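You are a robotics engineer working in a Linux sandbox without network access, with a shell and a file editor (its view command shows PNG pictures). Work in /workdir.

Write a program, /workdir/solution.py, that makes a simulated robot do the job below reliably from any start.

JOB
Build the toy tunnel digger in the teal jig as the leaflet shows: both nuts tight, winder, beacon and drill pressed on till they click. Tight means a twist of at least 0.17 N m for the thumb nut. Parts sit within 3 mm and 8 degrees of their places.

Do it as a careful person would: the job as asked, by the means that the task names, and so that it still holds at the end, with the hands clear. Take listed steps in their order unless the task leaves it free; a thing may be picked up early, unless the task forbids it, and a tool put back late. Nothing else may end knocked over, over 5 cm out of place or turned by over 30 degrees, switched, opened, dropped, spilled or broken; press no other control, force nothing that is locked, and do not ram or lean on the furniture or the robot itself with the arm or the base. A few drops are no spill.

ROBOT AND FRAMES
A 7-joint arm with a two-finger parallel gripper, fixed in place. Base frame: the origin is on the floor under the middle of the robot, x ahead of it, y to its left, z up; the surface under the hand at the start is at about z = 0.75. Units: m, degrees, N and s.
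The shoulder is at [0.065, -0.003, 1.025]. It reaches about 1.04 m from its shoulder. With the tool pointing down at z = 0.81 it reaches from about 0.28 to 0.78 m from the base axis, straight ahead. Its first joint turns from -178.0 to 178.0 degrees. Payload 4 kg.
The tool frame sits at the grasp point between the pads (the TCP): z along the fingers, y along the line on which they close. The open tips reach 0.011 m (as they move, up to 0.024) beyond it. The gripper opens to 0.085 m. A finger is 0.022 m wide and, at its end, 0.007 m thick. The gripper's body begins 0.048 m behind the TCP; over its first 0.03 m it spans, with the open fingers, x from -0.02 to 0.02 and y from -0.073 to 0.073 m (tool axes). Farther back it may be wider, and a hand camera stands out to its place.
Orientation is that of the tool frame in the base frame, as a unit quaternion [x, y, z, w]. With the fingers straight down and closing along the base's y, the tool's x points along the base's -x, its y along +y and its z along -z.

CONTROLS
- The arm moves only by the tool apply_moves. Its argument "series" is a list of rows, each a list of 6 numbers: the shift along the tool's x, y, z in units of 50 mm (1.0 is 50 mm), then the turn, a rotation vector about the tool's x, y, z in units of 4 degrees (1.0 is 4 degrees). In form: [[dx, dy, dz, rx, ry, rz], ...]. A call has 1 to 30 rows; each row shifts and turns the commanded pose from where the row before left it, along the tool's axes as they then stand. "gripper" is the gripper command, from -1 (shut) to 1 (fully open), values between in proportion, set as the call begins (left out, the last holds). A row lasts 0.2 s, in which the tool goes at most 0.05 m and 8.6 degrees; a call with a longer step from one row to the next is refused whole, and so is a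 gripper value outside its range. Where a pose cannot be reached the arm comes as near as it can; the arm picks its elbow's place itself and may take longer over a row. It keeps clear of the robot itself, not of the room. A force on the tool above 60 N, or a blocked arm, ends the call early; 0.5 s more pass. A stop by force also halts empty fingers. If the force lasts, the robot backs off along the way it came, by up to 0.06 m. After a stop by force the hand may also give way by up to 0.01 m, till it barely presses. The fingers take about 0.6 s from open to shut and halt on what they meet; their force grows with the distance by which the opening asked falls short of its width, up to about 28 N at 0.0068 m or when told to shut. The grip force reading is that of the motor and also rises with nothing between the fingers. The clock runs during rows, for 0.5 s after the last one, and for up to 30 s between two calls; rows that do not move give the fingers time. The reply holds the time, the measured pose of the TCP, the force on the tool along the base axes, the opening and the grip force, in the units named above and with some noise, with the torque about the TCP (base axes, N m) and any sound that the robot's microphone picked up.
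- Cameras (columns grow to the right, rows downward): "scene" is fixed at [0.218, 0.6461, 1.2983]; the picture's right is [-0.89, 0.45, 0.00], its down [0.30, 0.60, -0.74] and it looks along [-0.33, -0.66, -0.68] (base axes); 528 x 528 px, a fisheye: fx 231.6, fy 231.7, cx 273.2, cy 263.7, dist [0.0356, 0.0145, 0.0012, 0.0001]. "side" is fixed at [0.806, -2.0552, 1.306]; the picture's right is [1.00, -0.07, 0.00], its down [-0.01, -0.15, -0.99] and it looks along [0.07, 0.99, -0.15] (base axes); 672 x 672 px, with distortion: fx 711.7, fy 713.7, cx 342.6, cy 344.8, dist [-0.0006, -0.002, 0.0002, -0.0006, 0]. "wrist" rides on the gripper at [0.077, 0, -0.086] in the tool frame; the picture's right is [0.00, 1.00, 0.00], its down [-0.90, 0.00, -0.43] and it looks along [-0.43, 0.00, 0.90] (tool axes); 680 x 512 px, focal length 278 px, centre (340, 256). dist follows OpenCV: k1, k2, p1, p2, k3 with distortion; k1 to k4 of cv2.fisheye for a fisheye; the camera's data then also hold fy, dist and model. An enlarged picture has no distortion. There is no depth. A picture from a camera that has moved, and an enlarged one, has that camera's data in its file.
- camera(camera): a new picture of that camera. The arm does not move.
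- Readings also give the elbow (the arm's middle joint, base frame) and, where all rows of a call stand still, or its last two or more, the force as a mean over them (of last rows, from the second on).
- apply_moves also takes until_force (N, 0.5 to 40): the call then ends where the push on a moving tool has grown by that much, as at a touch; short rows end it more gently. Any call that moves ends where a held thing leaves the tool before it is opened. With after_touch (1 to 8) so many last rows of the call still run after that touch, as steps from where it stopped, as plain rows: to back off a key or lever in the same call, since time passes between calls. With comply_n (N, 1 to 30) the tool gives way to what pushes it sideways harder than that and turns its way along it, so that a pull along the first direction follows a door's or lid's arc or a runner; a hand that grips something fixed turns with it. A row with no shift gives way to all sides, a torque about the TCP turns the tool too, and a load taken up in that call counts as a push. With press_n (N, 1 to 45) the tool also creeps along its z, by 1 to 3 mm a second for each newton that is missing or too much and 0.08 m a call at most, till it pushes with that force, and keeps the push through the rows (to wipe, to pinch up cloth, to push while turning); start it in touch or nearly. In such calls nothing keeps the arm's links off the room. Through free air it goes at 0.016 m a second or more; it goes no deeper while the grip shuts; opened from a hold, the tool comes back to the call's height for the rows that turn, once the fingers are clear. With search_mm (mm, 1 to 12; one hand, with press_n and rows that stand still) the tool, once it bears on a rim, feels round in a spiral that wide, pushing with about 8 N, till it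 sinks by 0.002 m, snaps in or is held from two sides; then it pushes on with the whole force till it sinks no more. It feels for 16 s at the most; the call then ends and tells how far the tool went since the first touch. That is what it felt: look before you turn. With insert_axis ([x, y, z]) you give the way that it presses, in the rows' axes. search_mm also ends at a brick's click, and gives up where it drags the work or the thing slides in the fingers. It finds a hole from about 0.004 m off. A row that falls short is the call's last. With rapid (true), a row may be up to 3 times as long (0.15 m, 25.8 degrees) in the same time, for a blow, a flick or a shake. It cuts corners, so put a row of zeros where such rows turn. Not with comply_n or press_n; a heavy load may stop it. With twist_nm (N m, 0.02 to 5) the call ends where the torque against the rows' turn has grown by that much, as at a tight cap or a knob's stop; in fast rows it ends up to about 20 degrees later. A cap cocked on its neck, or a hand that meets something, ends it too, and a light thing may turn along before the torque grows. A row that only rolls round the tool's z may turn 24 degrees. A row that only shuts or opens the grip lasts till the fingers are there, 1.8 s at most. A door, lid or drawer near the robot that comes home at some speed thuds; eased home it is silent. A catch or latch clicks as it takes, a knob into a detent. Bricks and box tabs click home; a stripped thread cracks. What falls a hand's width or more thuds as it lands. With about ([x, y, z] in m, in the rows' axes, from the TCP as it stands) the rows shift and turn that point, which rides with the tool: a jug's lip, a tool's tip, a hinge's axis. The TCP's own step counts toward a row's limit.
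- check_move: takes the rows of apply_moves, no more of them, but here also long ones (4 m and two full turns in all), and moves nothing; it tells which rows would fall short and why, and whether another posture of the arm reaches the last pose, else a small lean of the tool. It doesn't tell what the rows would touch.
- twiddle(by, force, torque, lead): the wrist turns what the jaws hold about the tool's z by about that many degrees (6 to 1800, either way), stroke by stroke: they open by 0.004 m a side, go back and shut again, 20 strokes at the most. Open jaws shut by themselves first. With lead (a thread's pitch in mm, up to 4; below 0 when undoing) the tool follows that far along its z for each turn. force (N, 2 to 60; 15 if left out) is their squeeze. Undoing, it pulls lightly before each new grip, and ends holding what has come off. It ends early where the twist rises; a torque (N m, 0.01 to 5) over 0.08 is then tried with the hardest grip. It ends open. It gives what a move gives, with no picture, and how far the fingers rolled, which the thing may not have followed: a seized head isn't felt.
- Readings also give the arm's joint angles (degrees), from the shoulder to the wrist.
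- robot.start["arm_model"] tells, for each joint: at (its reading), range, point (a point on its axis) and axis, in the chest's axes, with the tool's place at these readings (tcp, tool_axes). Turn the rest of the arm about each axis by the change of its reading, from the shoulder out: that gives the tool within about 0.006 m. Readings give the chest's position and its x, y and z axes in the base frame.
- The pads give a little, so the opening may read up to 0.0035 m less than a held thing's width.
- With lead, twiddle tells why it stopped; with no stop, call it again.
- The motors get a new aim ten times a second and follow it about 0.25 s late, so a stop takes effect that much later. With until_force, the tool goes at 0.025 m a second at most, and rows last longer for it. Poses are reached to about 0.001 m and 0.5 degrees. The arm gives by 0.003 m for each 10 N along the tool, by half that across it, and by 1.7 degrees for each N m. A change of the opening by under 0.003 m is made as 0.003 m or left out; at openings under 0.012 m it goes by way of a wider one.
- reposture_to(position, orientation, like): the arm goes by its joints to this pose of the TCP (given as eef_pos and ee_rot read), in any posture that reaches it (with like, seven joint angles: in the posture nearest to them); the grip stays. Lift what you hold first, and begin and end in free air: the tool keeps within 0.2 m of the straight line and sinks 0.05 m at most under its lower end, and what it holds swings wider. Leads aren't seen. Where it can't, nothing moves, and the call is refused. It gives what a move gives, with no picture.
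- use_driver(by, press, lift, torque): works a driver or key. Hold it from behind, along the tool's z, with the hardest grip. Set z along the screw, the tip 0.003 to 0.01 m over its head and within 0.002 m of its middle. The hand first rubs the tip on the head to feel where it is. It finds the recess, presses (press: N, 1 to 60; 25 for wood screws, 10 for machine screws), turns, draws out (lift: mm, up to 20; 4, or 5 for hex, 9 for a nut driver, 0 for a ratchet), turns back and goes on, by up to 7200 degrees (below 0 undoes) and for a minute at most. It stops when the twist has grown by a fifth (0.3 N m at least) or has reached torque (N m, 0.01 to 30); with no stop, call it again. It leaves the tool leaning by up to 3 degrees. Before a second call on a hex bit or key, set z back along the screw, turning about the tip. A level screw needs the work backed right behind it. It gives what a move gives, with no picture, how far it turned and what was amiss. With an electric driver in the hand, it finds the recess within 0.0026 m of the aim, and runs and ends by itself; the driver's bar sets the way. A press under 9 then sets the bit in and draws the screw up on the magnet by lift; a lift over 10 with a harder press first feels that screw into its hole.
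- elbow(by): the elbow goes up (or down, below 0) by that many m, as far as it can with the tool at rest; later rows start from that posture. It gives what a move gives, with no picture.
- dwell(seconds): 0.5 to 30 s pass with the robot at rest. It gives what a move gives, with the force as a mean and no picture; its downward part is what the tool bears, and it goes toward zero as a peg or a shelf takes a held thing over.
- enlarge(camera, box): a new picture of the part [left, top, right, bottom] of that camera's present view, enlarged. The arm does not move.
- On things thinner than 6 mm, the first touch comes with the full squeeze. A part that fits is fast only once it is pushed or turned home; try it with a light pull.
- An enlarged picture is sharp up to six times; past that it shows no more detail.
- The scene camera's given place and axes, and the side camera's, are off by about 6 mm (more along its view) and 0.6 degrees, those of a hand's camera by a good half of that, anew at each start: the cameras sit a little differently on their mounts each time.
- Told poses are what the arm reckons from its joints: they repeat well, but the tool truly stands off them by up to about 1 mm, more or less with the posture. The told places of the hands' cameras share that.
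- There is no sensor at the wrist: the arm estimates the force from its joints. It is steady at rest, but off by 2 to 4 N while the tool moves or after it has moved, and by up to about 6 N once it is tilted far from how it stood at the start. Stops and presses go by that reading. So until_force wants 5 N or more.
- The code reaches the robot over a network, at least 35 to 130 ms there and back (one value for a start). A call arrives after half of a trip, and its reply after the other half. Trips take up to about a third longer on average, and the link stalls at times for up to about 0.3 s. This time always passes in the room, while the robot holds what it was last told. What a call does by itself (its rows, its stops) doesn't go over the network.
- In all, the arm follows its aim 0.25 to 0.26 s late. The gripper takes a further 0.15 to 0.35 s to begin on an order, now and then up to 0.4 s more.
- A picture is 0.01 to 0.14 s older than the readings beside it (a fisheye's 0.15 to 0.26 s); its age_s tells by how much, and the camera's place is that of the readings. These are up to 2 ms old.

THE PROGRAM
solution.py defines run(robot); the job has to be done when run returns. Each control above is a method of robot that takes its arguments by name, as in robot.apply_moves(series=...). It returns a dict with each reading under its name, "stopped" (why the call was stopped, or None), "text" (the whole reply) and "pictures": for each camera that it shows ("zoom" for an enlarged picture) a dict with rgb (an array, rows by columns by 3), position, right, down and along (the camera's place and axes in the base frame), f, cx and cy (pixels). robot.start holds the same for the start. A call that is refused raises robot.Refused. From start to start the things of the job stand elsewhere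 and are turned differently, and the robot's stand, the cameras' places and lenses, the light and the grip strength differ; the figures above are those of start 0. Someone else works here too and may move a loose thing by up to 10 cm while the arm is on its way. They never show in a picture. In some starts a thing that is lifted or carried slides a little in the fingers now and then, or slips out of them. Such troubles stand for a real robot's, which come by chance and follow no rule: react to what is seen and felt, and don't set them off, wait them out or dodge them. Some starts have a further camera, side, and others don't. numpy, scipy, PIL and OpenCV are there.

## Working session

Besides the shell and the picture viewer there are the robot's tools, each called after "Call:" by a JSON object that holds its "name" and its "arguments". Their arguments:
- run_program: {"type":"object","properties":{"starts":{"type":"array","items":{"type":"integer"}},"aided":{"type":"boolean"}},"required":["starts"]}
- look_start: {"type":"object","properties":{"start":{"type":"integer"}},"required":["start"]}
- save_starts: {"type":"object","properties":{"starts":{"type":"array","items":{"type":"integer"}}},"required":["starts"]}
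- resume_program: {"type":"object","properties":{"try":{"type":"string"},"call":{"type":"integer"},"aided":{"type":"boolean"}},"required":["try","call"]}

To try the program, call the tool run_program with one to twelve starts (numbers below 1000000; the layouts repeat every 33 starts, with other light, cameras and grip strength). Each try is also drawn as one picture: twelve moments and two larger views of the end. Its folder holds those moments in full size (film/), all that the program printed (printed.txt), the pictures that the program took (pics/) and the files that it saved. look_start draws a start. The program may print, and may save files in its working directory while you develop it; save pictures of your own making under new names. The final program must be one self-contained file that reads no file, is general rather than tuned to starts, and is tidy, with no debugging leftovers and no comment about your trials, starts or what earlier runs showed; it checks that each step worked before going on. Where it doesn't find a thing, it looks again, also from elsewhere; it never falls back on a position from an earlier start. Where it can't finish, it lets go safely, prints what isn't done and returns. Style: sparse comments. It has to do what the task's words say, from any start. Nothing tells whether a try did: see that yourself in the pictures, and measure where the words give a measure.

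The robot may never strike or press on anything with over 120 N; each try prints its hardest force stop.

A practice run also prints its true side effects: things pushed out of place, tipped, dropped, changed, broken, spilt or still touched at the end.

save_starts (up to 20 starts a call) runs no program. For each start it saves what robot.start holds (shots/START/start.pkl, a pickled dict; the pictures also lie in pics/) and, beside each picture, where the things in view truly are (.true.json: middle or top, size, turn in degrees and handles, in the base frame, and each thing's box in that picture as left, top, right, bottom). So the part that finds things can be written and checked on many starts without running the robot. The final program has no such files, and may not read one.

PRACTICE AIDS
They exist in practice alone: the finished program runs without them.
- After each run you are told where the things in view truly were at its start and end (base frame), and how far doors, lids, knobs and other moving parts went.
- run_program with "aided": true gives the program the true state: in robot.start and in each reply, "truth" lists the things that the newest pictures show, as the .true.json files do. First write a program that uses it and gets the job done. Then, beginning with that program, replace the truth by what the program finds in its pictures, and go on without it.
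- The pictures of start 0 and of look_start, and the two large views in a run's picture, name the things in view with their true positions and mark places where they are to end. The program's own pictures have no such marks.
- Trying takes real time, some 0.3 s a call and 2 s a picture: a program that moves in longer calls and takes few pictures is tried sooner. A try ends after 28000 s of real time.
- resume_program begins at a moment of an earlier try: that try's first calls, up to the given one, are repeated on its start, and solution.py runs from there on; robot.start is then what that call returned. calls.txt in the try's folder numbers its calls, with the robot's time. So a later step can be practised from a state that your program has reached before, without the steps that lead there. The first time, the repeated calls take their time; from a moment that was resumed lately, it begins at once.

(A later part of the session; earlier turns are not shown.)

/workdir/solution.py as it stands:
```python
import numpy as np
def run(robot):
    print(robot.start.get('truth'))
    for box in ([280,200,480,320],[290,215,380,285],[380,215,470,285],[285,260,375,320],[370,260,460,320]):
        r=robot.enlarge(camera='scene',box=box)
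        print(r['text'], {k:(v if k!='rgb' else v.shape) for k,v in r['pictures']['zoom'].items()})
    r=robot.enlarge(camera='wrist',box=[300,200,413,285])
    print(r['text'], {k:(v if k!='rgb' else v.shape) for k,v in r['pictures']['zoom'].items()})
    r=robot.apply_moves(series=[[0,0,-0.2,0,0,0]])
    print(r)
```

```bash
cd /workdir; ls runs/* runs/003_start7/*; cat runs/003_start7/calls.txt; cut -c1-700 runs/003_start7/printed.txt
```

```text
runs/003_start7/calls.txt
runs/003_start7/film.png
runs/003_start7/printed.txt
runs/003_start7/solution.py

runs/003_start7:
calls.txt
film
film.png
pics
printed.txt
solution.py

runs/003_start7/film:
00_0s.png
01_0s.png
02_0s.png
03_0s.png
04_0s.png
05_0s.png
06_1s.png
07_1s.png
08_1s.png
09_1s.png
10_1s.png
11_1s.png

runs/003_start7/pics:
000_scene.json
000_scene.png
000_side.json
000_side.png
000_wrist.json
000_wrist.png
001_zoom.json
001_zoom.png
002_zoom.json
002_zoom.png
003_zoom.json
003_zoom.png
004_zoom.json
004_zoom.png
005_zoom.json
005_zoom.png
006_zoom.json
006_zoom.png
1 0.1 s enlarge
2 0.1 s enlarge
3 0.2 s enlarge
4 0.3 s enlarge
5 0.3 s enlarge
6 0.4 s enlarge
7 1.1 s apply_moves
[{'name': 'black chassis', 'centre': [0.273, 0.74, 0.784], 'size': [0.19, 0.056, 0.069], 'yaw': -49.0, 'tilt': 0, 'foot_top_z': [0.75, 0.819]}, {'name': 'wheel axle', 'centre': [0.155, 0.71, 0.777], 'size': [0.054, 0.088, 0.054], 'yaw': -54.0, 'tilt': 9, 'foot_top_z': [0.746, 0.808]}, {'name': 'wheel axle', 'centre': [0.226, 0.597, 0.777], 'size': [0.054, 0.088, 0.054], 'yaw': -18.0, 'tilt': 9, 'foot_top_z': [0.746, 0.808]}, {'name': 'white motor', 'centre': [0.109, 0.602, 0.782], 'size': [0.036, 0.032, 0.065], 'yaw': -165.0, 'tilt': 0, 'foot_top_z': [0.75, 0.815]}, {'name': 'red gear', 'centre': [0.152, 0.531, 0.761], 'size': [0.035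, 0.035, 0.022], 'yaw': -1.0, 'tilt': 0, 'foot_top_z': [0.7
1.94 times; it has an f, cx and cy of its own {'position': array([0.2215, 0.6516, 1.4619]), 'right': array([ 0.7277, -0.6859,  0.    ]), 'down': array([-0.6313, -0.6698, -0.391 ]), 'along': array([ 0.2682,  0.2845, -0.9204]), 'f': 449.9, 'cx': -13.3, 'cy': 274.0, 'age_s': 0.168, 'rgb': (528, 528, 3)}
5.34 times; it has an f, cx and cy of its own {'position': array([0.2215, 0.6516, 1.4619]), 'right': array([ 0.7277, -0.6859,  0.    ]), 'down': array([-0.6313, -0.6698, -0.391 ]), 'along': array([ 0.2682,  0.2845, -0.9204]), 'f': 1237.2, 'cx': -90.2, 'cy': 343.9, 'age_s': 0.159, 'rgb': (528, 528, 3)}
3.76 times; it has an f, cx and cy of its own {'position': array([0.2215, 0.6516, 1.4619]), 'right': array([ 0.7277, -0.6859,  0.    ]), 'down': array([-0.6313, -0.6698, -0.391 ]), 'along': array([ 0.2682,  0.2845, -0.9204]), 'f': 871.8, 'cx': -429.6, 'cy': 331.1, 'age_s': 0.185, 'rgb': (528, 528, 3)}
5.38 times; it has an f, cx and cy of its own {'position': array([0.2215, 0.6516, 1.4619]), 'right': array([ 0.7277, -0.6859,  0.    ]), 'down': array([-0.6313, -0.6698, -0.391 ]), 'along': array([ 0.2682,  0.2845, -0.9204]), 'f': 1244.9, 'cx': -63.6, 'cy': 110.9, 'age_s': 0.179, 'rgb': (528, 528, 3)}
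3.93 times; it has an f, cx and cy of its own {'position': array([0.2215, 0.6516, 1.4619]), 'right': array([ 0.7277, -0.6859,  0.    ]), 'down': array([-0.6313, -0.6698, -0.391 ]), 'along': array([ 0.2682,  0.2845, -0.9204]), 'f': 910.9, 'cx': -402.0, 'cy': 132.8, 'age_s': 0.173, 'rgb': (528, 528, 3)}
6.02 times; it has an f, cx and cy of its own {'position': array([0.0914, 0.3978, 1.1077]), 'right': array([ 6.e-04,  1.e+00, -0.e+00]), 'down': array([ 9.026e-01, -5.000e-04,  4.303e-01]), 'along': array([ 4.303e-01, -2.000e-04, -9.026e-01]), 'f': 1671.4, 'cx': 240.7, 'cy': 337.2, 'age_s': 0.048, 'rgb': (512, 680, 3)}
{'stopped': None, 'text': "clock: 1.1\neef_pos: [0.1667, 0.3967, 1.0345]\nee_rot: [0.0, 1.0, 0.0, 0.001]\nwrist_force: [1.0, 1.2, -1.3]\ntorque: [-0.18, 0.16, -0.11]\ngripper_width: 0.0853\ngrasp_force: 0.1\njoint angles: [74.9, 15.0, 0.1, 91.2, 0.0, 73.8, 105.2]\nelbow: [0.0931, 0.103, 1.431]\njoints allow a turn about the tool's z of: [220.0, -80.0]\nchest position: [0.0, -0.0001, 1.0249]\nchest axes: [[1.0, 0.0, 0.0], [0.0, 1.0, 0.0], [0.0, 0.0, 1.0]]", 'clock': 1.1, 'eef_pos': [0.1667, 0.3967, 1.0345], 'ee_rot': [0.0, 1.0, 0.0, 0.001], 'wrist_force': [1.0, 1.2, -1.3], 'torque': [-0.18, 0.16, -0.11], 'gripper_width': 0.0853, 'grasp_force': 0.1, 'joint angles': [74.9, 15.0, 0.1, 91.2, 0.0,
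```

View /workdir/runs/003_start7/film.png

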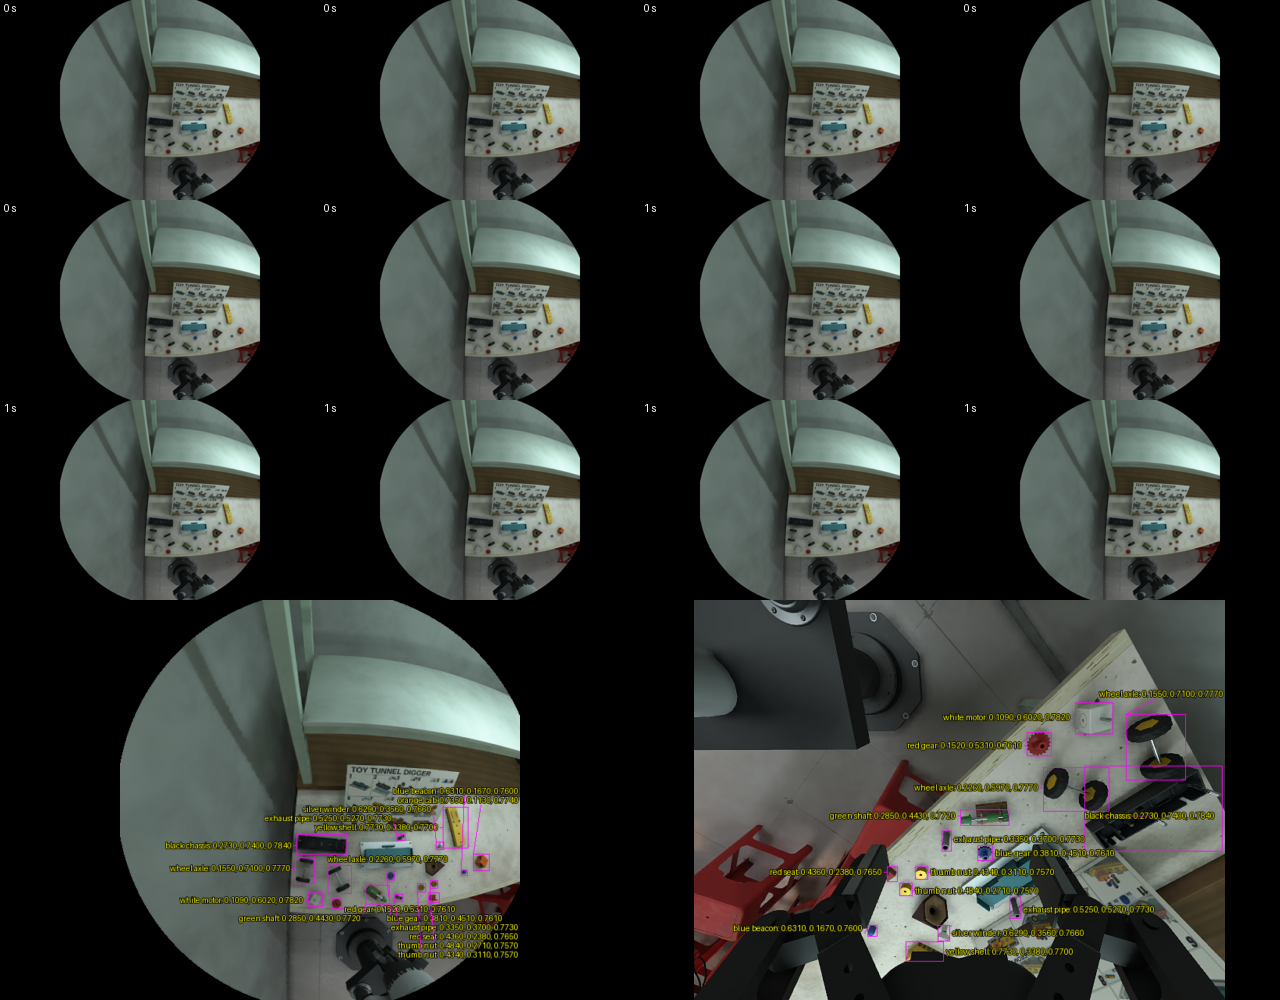

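```bash
cd /workdir; python3 - <<'E'
from PIL import Image
W=Image.new('RGB',(528*3,528*2))
for i in range(5):
    W.paste(Image.open(f'runs/003_start7/pics/00{i+1}_zoom.png'),((i%3)*528,(i//3)*528))
W.save('pics/m.png')
E
```

```text
(no output)
```

View /workdir/pics/m.png

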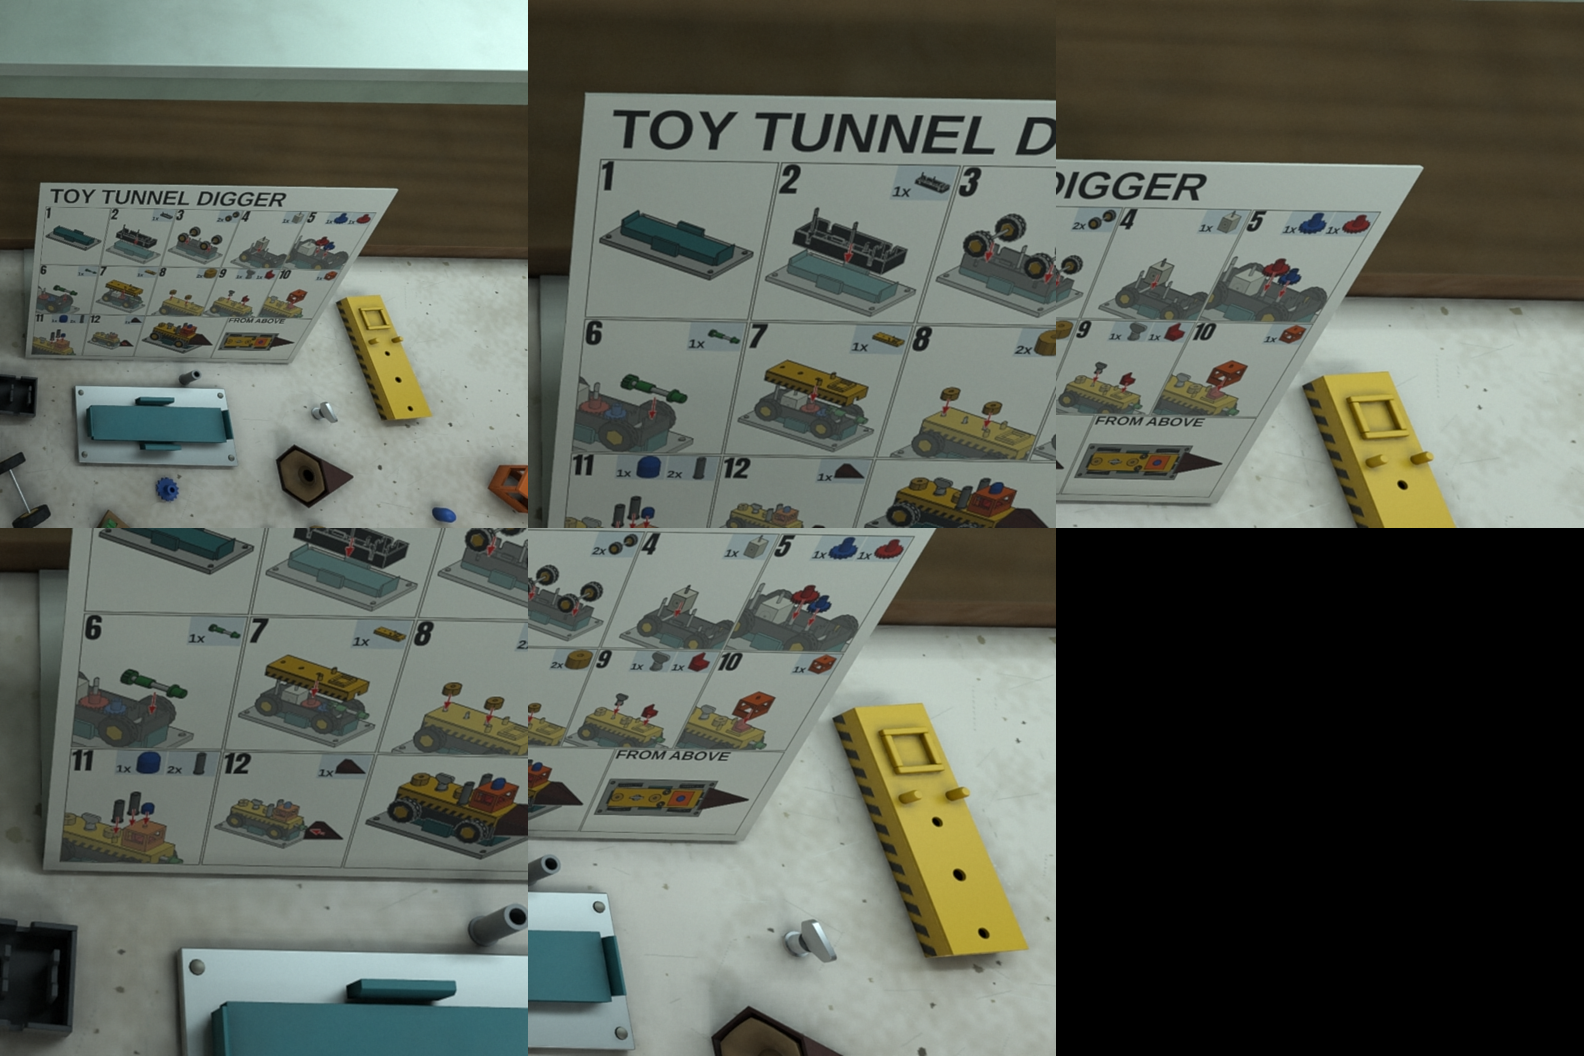

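```bash
mkdir -p /workdir/dev; cd /workdir/dev; cat > xlib.py <<'E'
import numpy as np, cv2, pickle, json
from scipy.spatial.transform import Rotation as Rot
def Rz(a): return Rot.from_euler('z',a,degrees=True).as_matrix()
def Ry(a): return Rot.from_euler('y',a,degrees=True).as_matrix()
def Rx(a): return Rot.from_euler('x',a,degrees=True).as_matrix()
DOWN=np.diag([-1.,1,-1])
CAMP=np.array([0.077,0,-0.086]); CAMA=np.array([-0.43,0,0.903])
class X:
    def __init__(s,robot):
        s.r=robot; s.take(robot.start); s.log=[]
    def take(s,d):
        s.d=d
        if 'eef_pos' in d:
            s.p=np.array(d['eef_pos']); s.R=Rot.from_quat(d['ee_rot']).as_matrix(); s.j=d['joint angles']
        return d
    def rows(s,p,R,step=0.04,ang=7.5,p0=None,R0=None):
        p0=s.p if p0 is None else p0; R0=s.R if R0 is None else R0
        rv=Rot.from_matrix(R0.T@R).as_rotvec()
        n=max(1,int(np.ceil(np.linalg.norm(p-p0)/step)),int(np.ceil(np.degrees(np.linalg.norm(rv))/ang)))
        out=[]
        for i in range(n):
            Ri=R0@Rot.from_rotvec(rv*i/n).as_matrix()
            out.append([*(Ri.T@(p-p0)/n/0.05),*(np.degrees(rv)/n/4)])
        return [[float(v) for v in r] for r in out]
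    def go(s,p,R=None,step=0.04,ang=7.5,**kw):
        p=np.array(p,float); R=s.R if R is None else R
        rows=s.rows(p,R,step,ang)
        while rows:
            d=s.take(s.r.apply_moves(series=rows[:30],**kw)); rows=rows[30:]
            if d['stopped']: print('STOP',d['stopped']); break
        print('go err',np.round((s.p-p)*1000,1),np.round(np.degrees(Rot.from_matrix(R.T@s.R).as_rotvec()),2),'j',s.j,'F',d['wrist_force'])
        return d
    def campose(s,target,dist,yaw,tilt):
        R=Rz(yaw)@Ry(-tilt)@DOWN
        c=np.array(target)-R@CAMA*dist
        return c-R@CAMP,R
    def pic(s,name=None):
        d=s.r.camera(camera='wrist'); P=d['pictures']['wrist']; s.keep(name,P,d); return P
    def zoom(s,box,name=None,cam='wrist'):
        d=s.r.enlarge(camera=cam,box=[int(b) for b in box]); P=d['pictures']['zoom']; s.keep(name,P,d); return P
    def zoom_at(s,pt,size,name=None):
        c=s.p+s.R@CAMP; q=s.R.T@(np.array(pt)-c)
        z=q@CAMA; u=340+277.7*q[1]/z; v=256+277.7*(q@np.array([-0.903,0,-0.43]))/z
        h=max(277.7*size/z/2,42.7); w=h*680/512
        u=np.clip(u,w,680-w); v=np.clip(v,h,512-h)
        return s.zoom([u-w,v-h,u+w,v+h],name)
    def keep(s,name,P,d):
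        if name:
            pickle.dump(dict(P,p=s.p,R=s.R,j=s.j,truth=d.get('truth')),open(name+'.pkl','wb'))
            cv2.imwrite('x_'+name+'.png',P['rgb'][...,::-1])
def ray(P,u,v):
    d=np.array(P['along'])+np.array(P['right'])*(u-P['cx'])/P['f']+np.array(P['down'])*(v-P['cy'])/P['f']
    return d/np.linalg.norm(d)
def hit(P,u,v,z):
    d=ray(P,u,v); c=np.array(P['position']); return c+d*(z-c[2])/d[2]
def proj(P,X):
    q=np.asarray(X)-np.array(P['position']); z=q@np.array(P['along'])
    return np.stack([P['cx']+P['f']*(q@np.array(P['right']))/z,P['cy']+P['f']*(q@np.array(P['down']))/z],-1)
E
cat > mont.py <<'E'
import sys
from PIL import Image, ImageDraw
args=sys.argv[1:]; cols=int(args[0]); rot=int(args[1]); fs=args[2:]
ims=[Image.open(f).convert('RGB').rotate(rot,expand=True) for f in fs]
w=max(i.width for i in ims); h=max(i.height for i in ims)
W=Image.new('RGB',(w*cols,h*((len(ims)+cols-1)//cols)))
for k,i in enumerate(ims):
    ImageDraw.Draw(i).text((3,3),fs[k].split('/')[-1],fill=(255,0,255))
    W.paste(i,((k%cols)*w,(k//cols)*h))
W.save('/workdir/pics/m.png')
E
python3 - <<'E'
from xlib import *
P=json.load(open('../runs/003_start7/pics/001_zoom.json'))
for n,(u,v) in dict(a=(76,387),b=(229,391),c=(236,466),d=(80,464),l0=(26,358),l1=(291,362)).items(): print(n,hit(P,u,v,0.755))
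a=hit(P,26,358,0.752); b=hit(P,291,362,0.752); e=(b-a)/np.linalg.norm(b-a); print(e,np.linalg.norm(b-a))
c=np.array(P['position'])
for (u,v),o in (((41,183),a),((398,189),b)):
    d=ray(P,u,v); t=((o-c)@e)/(d@e); print(c+t*d)
E
```

```text
a [0.39782726 0.63780706 0.755     ]
b [0.56450459 0.47240783 0.755     ]
c [0.48287959 0.40361571 0.755     ]
d [0.32081002 0.56003478 0.755     ]
l0 [0.37370844 0.72242331 0.755     ]
l1 [0.67314443 0.4314657  0.755     ]
[ 0.71718728 -0.69688048  0.        ] 0.4192862432323027
[0.48105121 0.83252979 1.01047359]
[0.77876528 0.53725749 1.01379153]
```

```bash
cd /workdir/dev; cat > e1.py <<'E'
def run(robot):
    x=X(robot)
    e=np.array([0.7172,-0.6969,0]); up=np.array([0.107,0.110,0.258]); up/=np.linalg.norm(up)
    o=np.array([0.3737,0.7224,0.752])
    tgt=o+e*0.21+up*0.24
    p,R=x.campose(tgt,0.27,45.8,35)
    print(p)
    x.go(p,R)
    x.pic('all')
    for r,h in enumerate((0.215,0.13,0.045)):
        for c in range(5):
            x.zoom_at(o+e*(0.048+0.081*c)+up*h,0.088,f'l{r}{c}')
E
cat xlib.py e1.py > ../solution.py
```

```text
(no output)
```

Call:
{"name": "run_program", "arguments": {"starts": [7]}}

```text
start 7: the program ran to its end; ended at 4 s after 17 calls; force stops 0; side effects: none; picture: runs/004_start7/film.png
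truly, at the start (base frame, m): black chassis middle [0.273, 0.74, 0.784], turned -49.0 degrees; wheel axle middle [0.155, 0.71, 0.777], turned -54.0 degrees; wheel axle middle [0.226, 0.597, 0.777], turned -18.0 degrees; white motor middle [0.109, 0.602, 0.782], turned -165.0 degrees; red gear middle [0.152, 0.531, 0.761], turned -1.0 degrees; blue gear middle [0.381, 0.451, 0.761], turned 35.0 degrees; green shaft middle [0.285, 0.443, 0.772], turned 7.0 degrees; yellow shell middle [0.773, 0.338, 0.77], turned 50.0 degrees; exhaust pipe middle [0.525, 0.527, 0.773], turned 56.0 degrees; exhaust pipe middle [0.335, 0.37, 0.773], turned 59.0 degrees; red seat middle [0.436, 0.238, 0.765], turned 39.0 degrees; orange cab middle [0.735, 0.113, 0.774], turned 1.0 degrees; thumb nut middle [0.484, 0.271, 0.757], turned -28.0 degrees; thumb nut middle [0.434, 0.311, 0.757], turned -106.0 degrees; blue beacon middle [0.631, 0.167, 0.76], turned 42.0 degrees; silver winder middle [0.629, 0.356, 0.766], turned -119.0 degrees
truly, at the end (base frame, m): black chassis middle [0.273, 0.74, 0.784], turned -49.0 degrees; wheel axle middle [0.155, 0.71, 0.777], turned -54.0 degrees; wheel axle middle [0.226, 0.597, 0.777], turned -18.0 degrees; white motor middle [0.109, 0.602, 0.782], turned -165.0 degrees; red gear middle [0.152, 0.531, 0.761], turned -1.0 degrees; blue gear middle [0.381, 0.451, 0.761], turned 35.0 degrees; green shaft middle [0.285, 0.443, 0.772], turned 7.0 degrees; yellow shell middle [0.773, 0.338, 0.77], turned 50.0 degrees; exhaust pipe middle [0.525, 0.527, 0.773], turned 56.0 degrees; exhaust pipe middle [0.335, 0.37, 0.773], turned 59.0 degrees; red seat middle [0.436, 0.238, 0.765], turned 39.0 degrees; orange cab middle [0.735, 0.113, 0.774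], turned 1.0 degrees; thumb nut middle [0.484, 0.271, 0.757], turned -28.0 degrees; thumb nut middle [0.434, 0.311, 0.757], turned -106.0 degrees; blue beacon middle [0.631, 0.167, 0.76], turned 42.0 degrees; silver winder middle [0.629, 0.356, 0.766], turned -119.0 degrees
[0.52442426 0.57614204 1.06511409]
go err [ 0.1 -0.  -0.1] [ 0.15  0.46 -0.13] j [50.2, 37.4, -5.3, 60.0, 10.2, 48.8, 168.1] F [-0.5, -0.8, -1.4]
```

```bash
cd /workdir/runs/004_start7; ls . ; python3 ../../dev/mont.py 3 180 x_l00.png x_l01.png x_l02.png x_l03.png x_l04.png x_l10.png x_l11.png x_l12.png x_l13.png; cp ../../pics/m.png ../../pics/leaf1.png;  python3 ../../dev/mont.py 3 180 x_l14.png x_l20.png x_l21.png x_l22.png x_l23.png x_l24.png; cp ../../pics/m.png ../../pics/leaf2.png
```

```text
all.pkl
calls.txt
film
film.png
l00.pkl
l01.pkl
l02.pkl
l03.pkl
l04.pkl
l10.pkl
l11.pkl
l12.pkl
l13.pkl
l14.pkl
l20.pkl
l21.pkl
l22.pkl
l23.pkl
l24.pkl
pics
printed.txt
solution.py
x_all.png
x_l00.png
x_l01.png
x_l02.png
x_l03.png
x_l04.png
x_l10.png
x_l11.png
x_l12.png
x_l13.png
x_l14.png
x_l20.png
x_l21.png
x_l22.png
x_l23.png
x_l24.png
```

View /workdir/pics/leaf1.png

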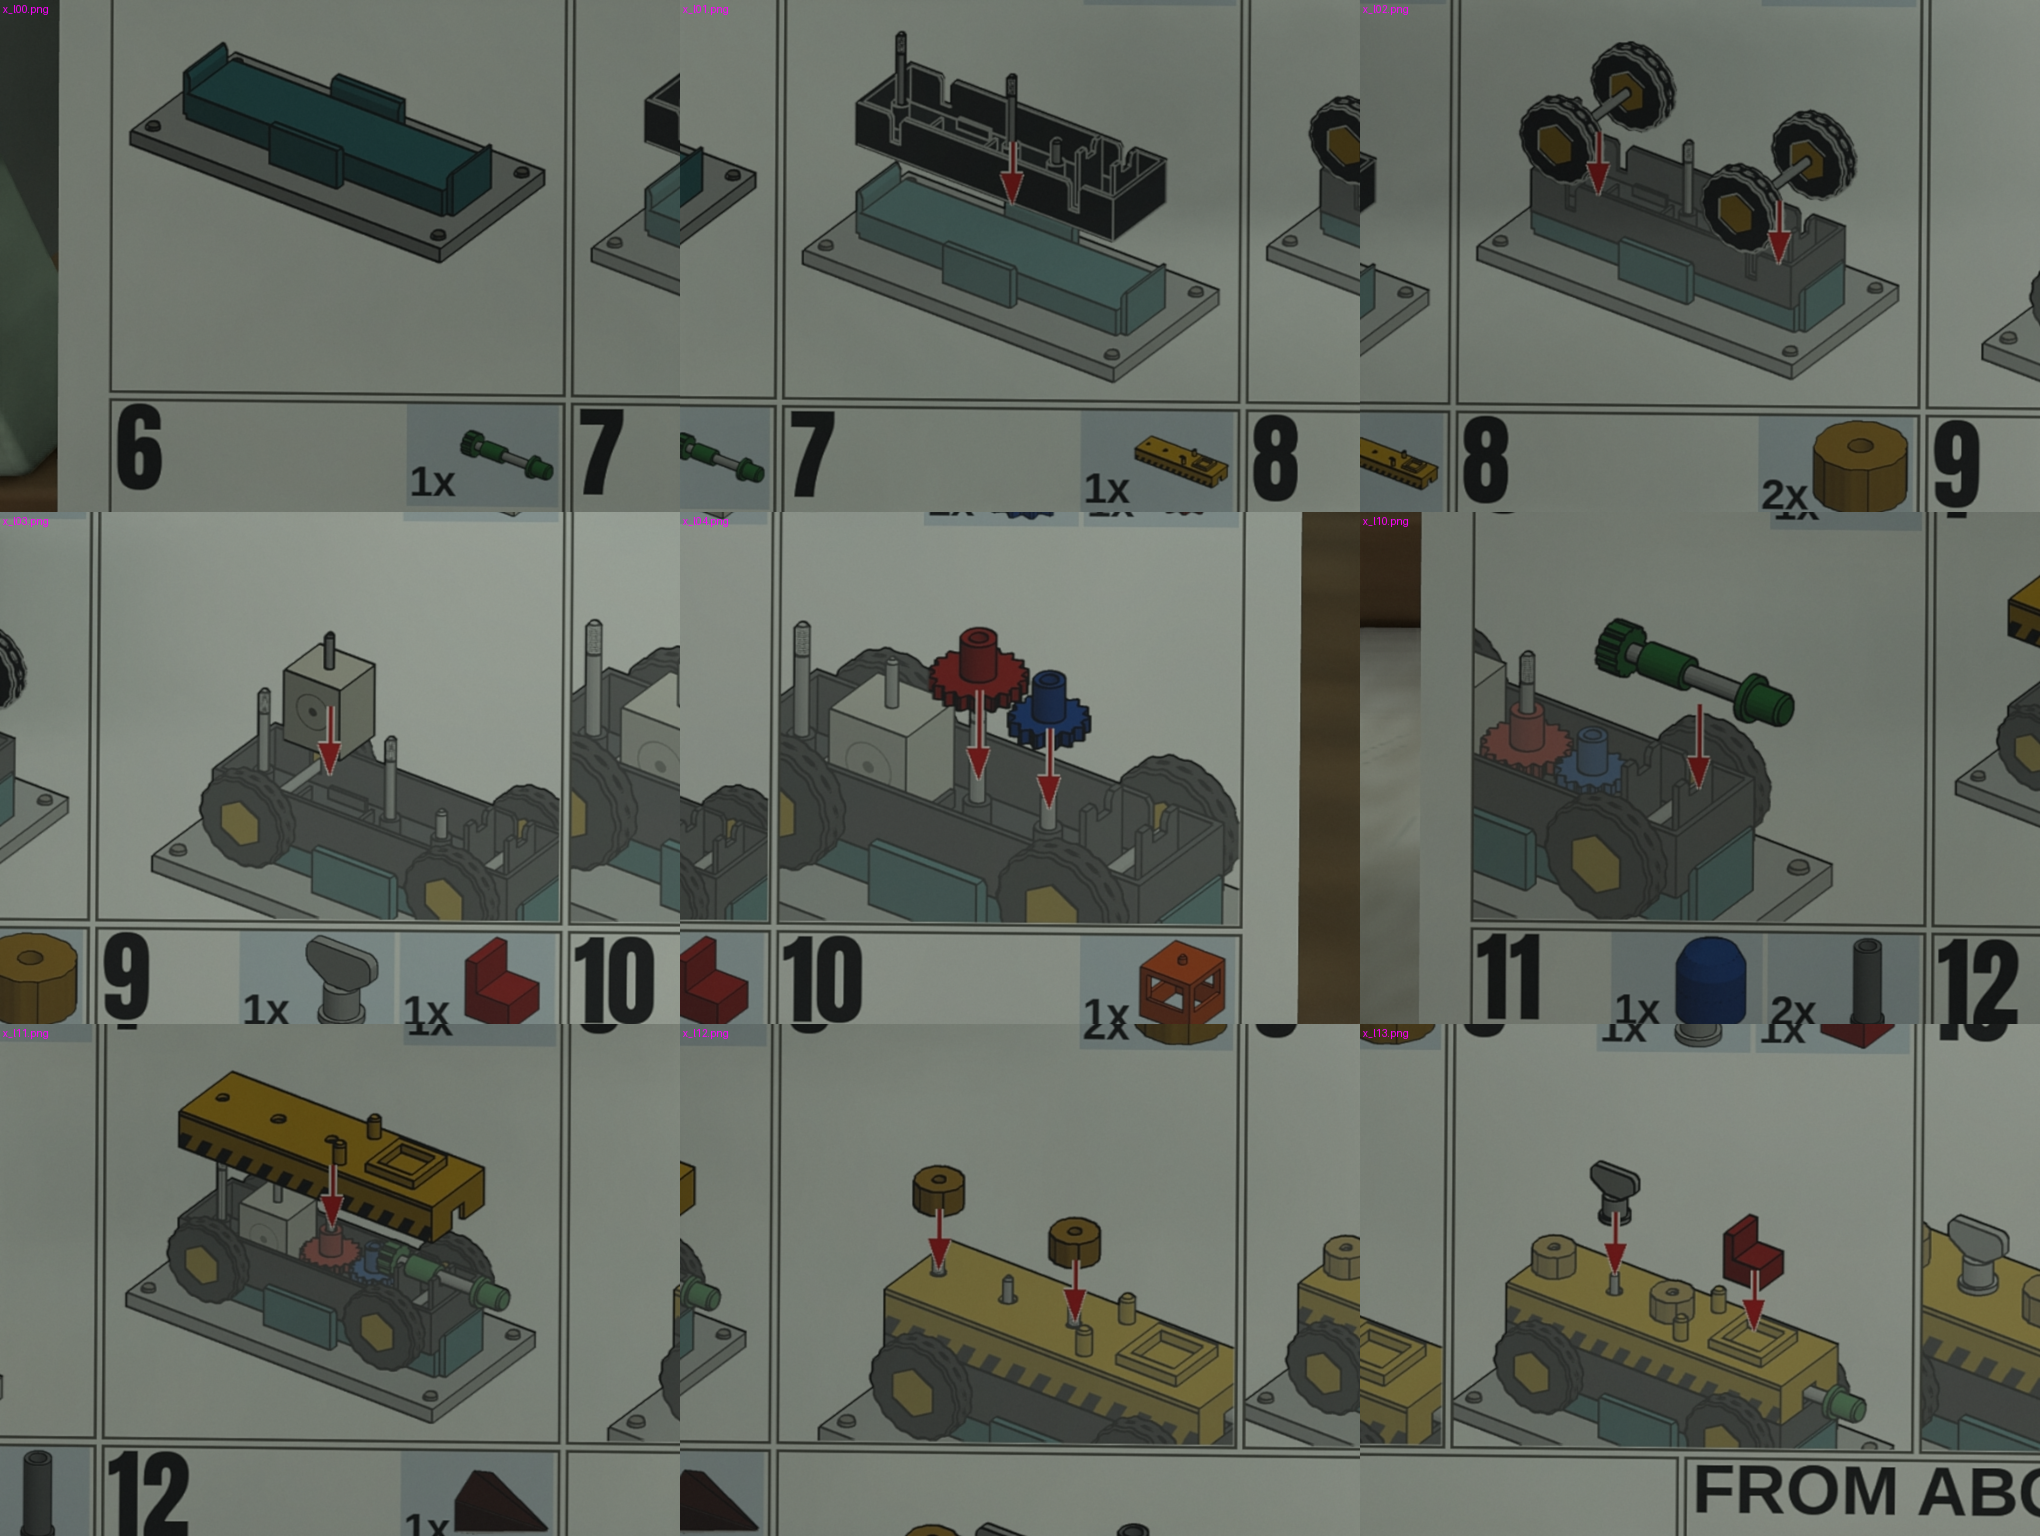

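View /workdir/pics/leaf2.png

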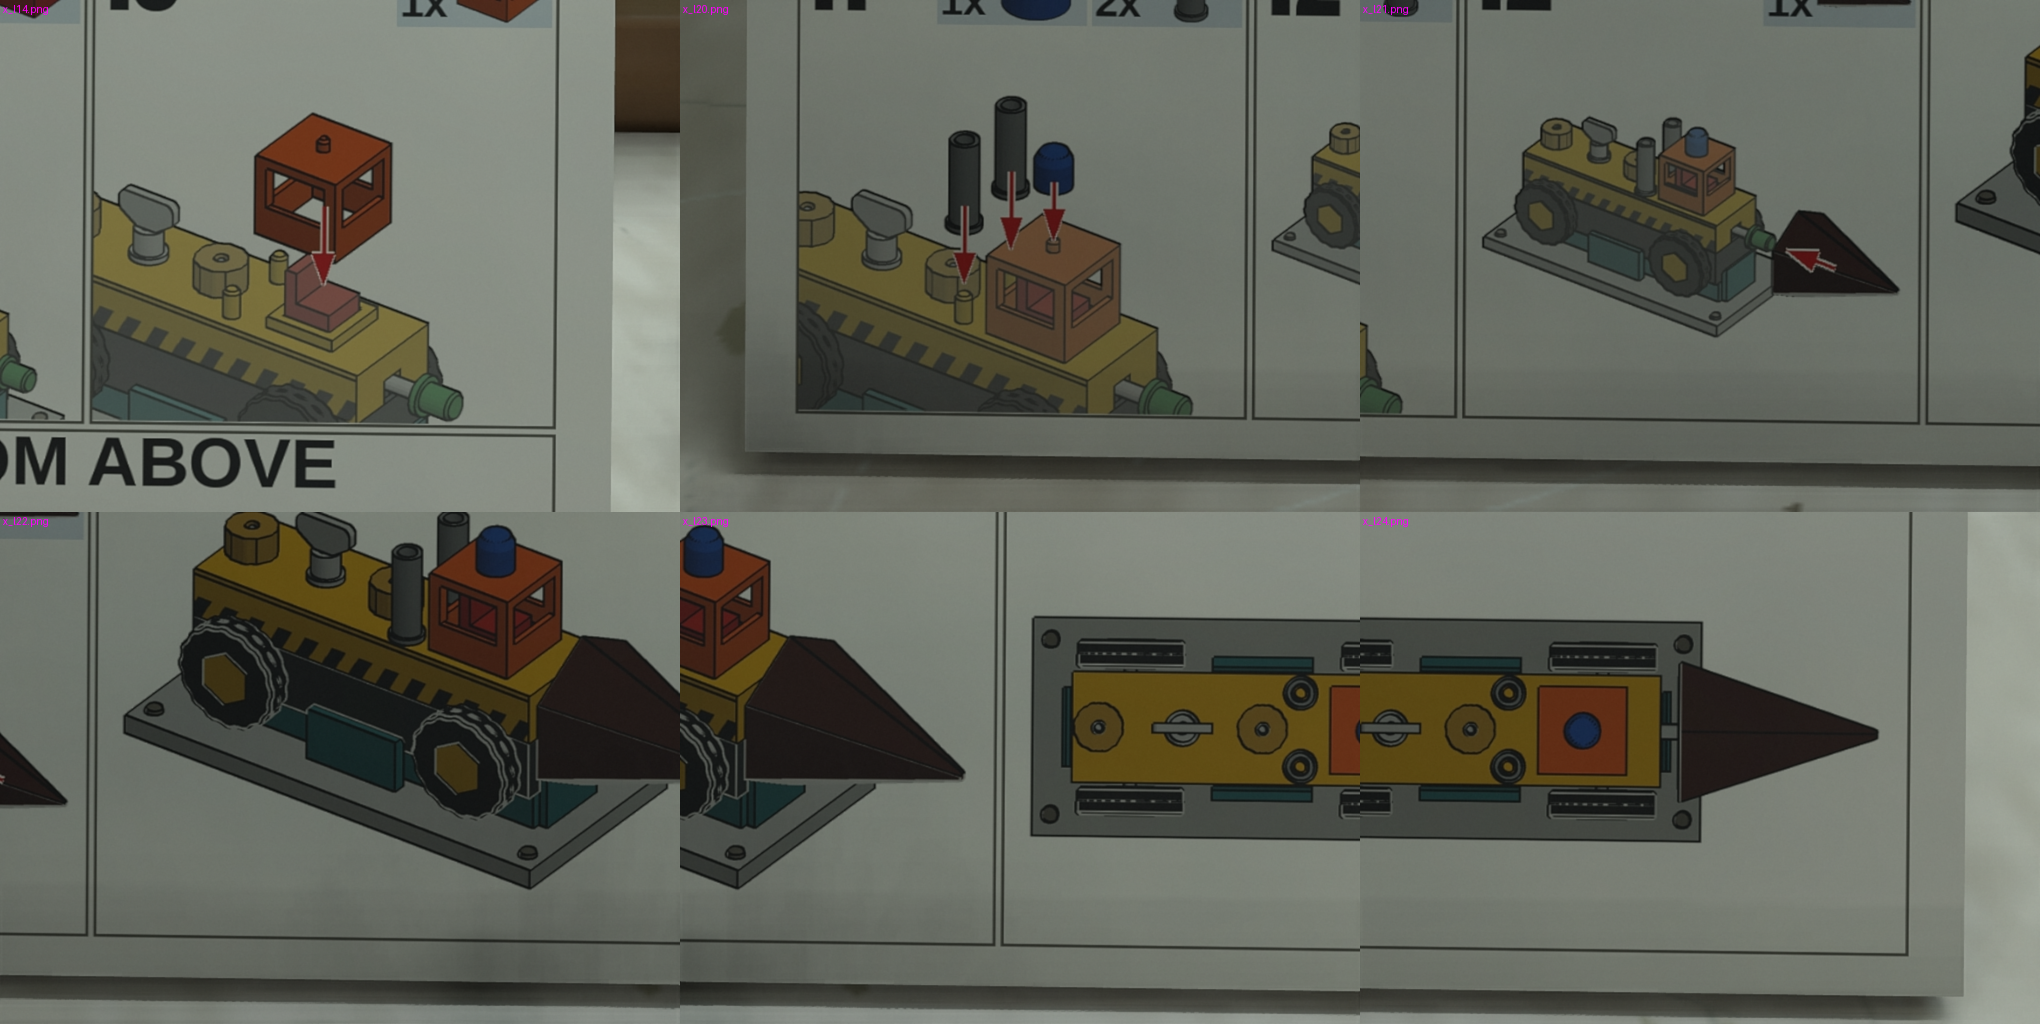

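```bash
cd /workdir/dev
cat > truth.py <<'E'
import json,glob,numpy as np
def truth(s):
    out={}
    for f in glob.glob(f'/workdir/shots/{s}/pics/*.true.json'):
        for t in json.load(open(f))['things']:
            out[(t['name'],tuple(t['centre']))]=t
    return list(out.values())
E
python3 - <<'E'
from truth import *
import collections
R=collections.defaultdict(list)
for s in range(36):
    T=truth(s); line=f'{s:2d} n={len(T)} '
    for t in T:
        c=np.array(t['centre']); r=np.hypot(c[0]-0.06,c[1]); az=np.degrees(np.arctan2(c[1],c[0]-0.06))
        R[t['name']].append((r,t['tilt'],t['centre'][2],tuple(t['size'])))
        if t['name'] in('black chassis','yellow shell'): line+=f"{t['name'][:3]} r={r:.2f} az={az:.0f} rel={(t['yaw']-az+180)%360-180:.0f} | "
    line+=' far:'+','.join(f"{t['name'].split()[1]}{np.hypot(t['centre'][0]-.06,t['centre'][1]):.2f}" for t in T if np.hypot(t['centre'][0]-.06,t['centre'][1])>0.70 and t['name'] not in('black chassis','yellow shell'))
    print(line)
for k,v in R.items():
    print(k,np.round(np.percentile([a[0] for a in v],[0,50,90,100]),2),set(a[1:] for a in v))
E
```

```text
 0 n=16 bla r=0.86 az=76 rel=113 | yel r=0.81 az=32 rel=177 |  far:axle0.73
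 1 n=16 bla r=0.81 az=78 rel=55 | yel r=0.75 az=28 rel=-64 |  far:axle0.74
 2 n=16 bla r=0.80 az=65 rel=141 | yel r=0.67 az=23 rel=-64 |  far:winder0.72
 3 n=16 bla r=0.80 az=78 rel=49 | yel r=0.70 az=23 rel=-77 |  far:axle0.74,motor0.72,pipe0.71
 4 n=16 bla r=0.85 az=37 rel=-31 | yel r=0.44 az=-28 rel=112 |  far:axle0.70,seat0.78,beacon0.79
 5 n=16 bla r=0.70 az=75 rel=-123 | yel r=0.65 az=27 rel=-70 |  far:winder0.70
 6 n=16 bla r=0.67 az=68 rel=-110 | yel r=0.66 az=22 rel=-62 |  far:seat0.76,cab0.72
 7 n=16 bla r=0.77 az=74 rel=-123 | yel r=0.79 az=25 rel=25 |  far:axle0.72,pipe0.70
 8 n=16 bla r=0.70 az=75 rel=-118 | yel r=0.78 az=26 rel=-128 |  far:
 9 n=16 bla r=0.76 az=76 rel=-123 | yel r=0.69 az=33 rel=-75 |  far:axle0.71,seat0.75,nut0.73
10 n=16 bla r=0.72 az=53 rel=-44 | yel r=0.77 az=9 rel=-57 |  far:cab0.86,beacon0.72
11 n=16 bla r=0.73 az=63 rel=-30 | yel r=0.85 az=13 rel=-135 |  far:pipe0.74,pipe0.71,cab0.83
12 n=16 bla r=0.76 az=72 rel=70 | yel r=0.77 az=26 rel=123 |  far:pipe0.70,cab0.71
13 n=16 bla r=0.66 az=76 rel=64 | yel r=0.60 az=29 rel=-74 |  far:gear0.79,beacon0.71
14 n=16 bla r=0.70 az=57 rel=-166 | yel r=0.85 az=8 rel=118 |  far:beacon0.70,winder0.70
15 n=16 bla r=0.73 az=68 rel=-113 | yel r=0.70 az=26 rel=-64 |  far:axle0.70,pipe0.75,pipe0.71,seat0.81,beacon0.75
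16 n=16 bla r=0.86 az=23 rel=144 | yel r=0.82 az=-21 rel=141 |  far:pipe0.74,seat0.71
17 n=16 bla r=0.78 az=83 rel=-122 | yel r=0.75 az=33 rel=-176 |  far:axle0.72,gear0.89
18 n=16 bla r=0.82 az=75 rel=60 | yel r=0.82 az=29 rel=13 |  far:axle0.77,pipe0.72,cab0.70,nut0.70
19 n=16 bla r=0.79 az=73 rel=-114 | yel r=0.69 az=29 rel=-72 |  far:axle0.70,seat0.77
20 n=16 bla r=0.76 az=33 rel=-46 | yel r=0.57 az=-15 rel=-79 |  far:pipe0.74
21 n=16 bla r=0.77 az=70 rel=-117 | yel r=0.87 az=25 rel=36 |  far:axle0.70,cab0.73,nut0.71
22 n=16 bla r=0.88 az=76 rel=127 | yel r=0.79 az=29 rel=94 |  far:axle0.73,gear0.77,beacon0.71
23 n=16 bla r=0.81 az=78 rel=172 | yel r=0.74 az=22 rel=148 |  far:
24 n=16 bla r=0.75 az=81 rel=-120 | yel r=0.70 az=27 rel=-86 |  far:axle0.71
25 n=16 bla r=0.76 az=31 rel=-118 | yel r=0.66 az=-7 rel=-86 |  far:axle0.71,beacon0.80,winder0.73
26 n=16 bla r=0.67 az=80 rel=-128 | yel r=0.68 az=27 rel=120 |  far:
27 n=16 bla r=0.68 az=56 rel=-18 | yel r=0.69 az=9 rel=-56 |  far:seat0.80,winder0.70
28 n=16 bla r=0.75 az=82 rel=-128 | yel r=0.72 az=26 rel=50 |  far:axle0.71
29 n=16 bla r=0.87 az=-19 rel=154 | yel r=0.83 az=-67 rel=173 |  far:axle0.72,gear0.73,winder0.70
30 n=16 bla r=0.84 az=74 rel=-167 | yel r=0.79 az=26 rel=-2 |  far:
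31 n=16 bla r=0.63 az=60 rel=-100 | yel r=0.86 az=17 rel=42 |  far:motor0.76,pipe0.72,cab0.87,beacon0.72
32 n=16 bla r=0.78 az=80 rel=135 | yel r=0.57 az=36 rel=-80 |  far:beacon0.76
33 n=16 bla r=0.86 az=76 rel=113 | yel r=0.81 az=32 rel=177 |  far:axle0.73
34 n=16 bla r=0.81 az=78 rel=55 | yel r=0.75 az=28 rel=-64 |  far:axle0.74
35 n=16 bla r=0.80 az=65 rel=141 | yel r=0.67 az=23 rel=-64 |  far:winder0.72
black chassis [0.63 0.77 0.86 0.88] {(0, 0.784, (0.19, 0.056, 0.069))}
wheel axle [0.44 0.64 0.72 0.77] {(9, 0.777, (0.054, 0.088, 0.054))}
white motor [0.43 0.58 0.66 0.76] {(0, 0.782, (0.036, 0.032, 0.065))}
red gear [0.35 0.53 0.61 0.89] {(0, 0.761, (0.035, 0.035, 0.022))}
blue gear [0.4  0.53 0.69 0.79] {(0, 0.761, (0.028, 0.028, 0.022))}
green shaft [0.38 0.49 0.54 0.6 ] {(90, 0.772, (0.022, 0.022, 0.088))}
yellow shell [0.44 0.75 0.84 0.87] {(0, 0.77, (0.19, 0.056, 0.04))}
exhaust pipe [0.36 0.56 0.71 0.75] {(0, 0.773, (0.017, 0.016, 0.046))}
red seat [0.38 0.58 0.76 0.81] {(0, 0.765, (0.024, 0.024, 0.03))}
orange cab [0.39 0.55 0.72 0.87] {(0, 0.774, (0.044, 0.044, 0.048))}
thumb nut [0.33 0.5  0.65 0.73] {(0, 0.757, (0.025, 0.024, 0.014))}
blue beacon [0.41 0.58 0.73 0.8 ] {(0, 0.76, (0.018, 0.018, 0.02))}
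silver winder [0.43 0.64 0.7  0.73] {(0, 0.766, (0.03, 0.017, 0.032))}
```

```bash
cd /workdir/dev; cat > ortho.py <<'E'
import pickle,numpy as np,cv2
from truth import truth
def projg(P,X):
    q=X-P['position']; x=q@P['right']; y=q@P['down']; z=q@P['along']
    if P.get('model')=='fisheye':
        r=np.hypot(x,y); th=np.arctan2(r,z); k=P['dist']; td=th*(1+k[0]*th**2+k[1]*th**4+k[2]*th**6+k[3]*th**8)
        return P['cx']+P['f']*td*x/r,P['cy']+P['fy']*td*y/r
    z=np.maximum(z,1e-3)
    return P['cx']+P['f']*x/z,P['cy']+P['f']*y/z
if __name__=='__main__':
  for page in range(2):
    ims=[]
    for s in range(page*18,page*18+18):
        d=pickle.load(open(f'../shots/{s}/start.pkl','rb'))
        T=truth(s); C=np.array([t['centre'] for t in T])
        ch=[t for t in T if 'chassis' in t['name']][0]['centre']; sh=[t for t in T if 'shell' in t['name']][0]['centre']
        m=(np.array(ch)+sh)/2; az=np.arctan2(m[1],m[0]-0.06)
        ev=np.array([np.cos(az),np.sin(az),0]); eu=np.array([np.sin(az),-np.cos(az),0]); o=np.array([0.06,0,0.76])
        res=0.002
        U,V=np.meshgrid(np.arange(-.62,.62,res),np.arange(.95,.25,-res))
        X=o+U[...,None]*eu+V[...,None]*ev
        u,v=projg(d['pictures']['scene'],X)
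        im=cv2.remap(d['pictures']['scene']['rgb'],u.astype('f4'),v.astype('f4'),cv2.INTER_CUBIC)
        im=np.clip(im*(200/np.percentile(im,90)),0,255).astype('u1')
        cv2.circle(im,(310,475),int(.72/res),(255,0,255),1)
        e=np.array(d['eef_pos'])-o; cv2.drawMarker(im,(int(310+e@eu/res),int(475-e@ev/res)),(255,0,0),cv2.MARKER_CROSS,10)
        cv2.putText(im,f'{s} az{np.degrees(az):.0f}',(5,20),0,0.7,(255,0,255),2)
        ims.append(im)
    W=np.vstack([np.hstack(ims[i*3:i*3+3]) for i in range(6)])
    cv2.imwrite(f'../pics/lay{page}.png',W[...,::-1])
E
python3 ortho.py
```

```text
(no output)
```

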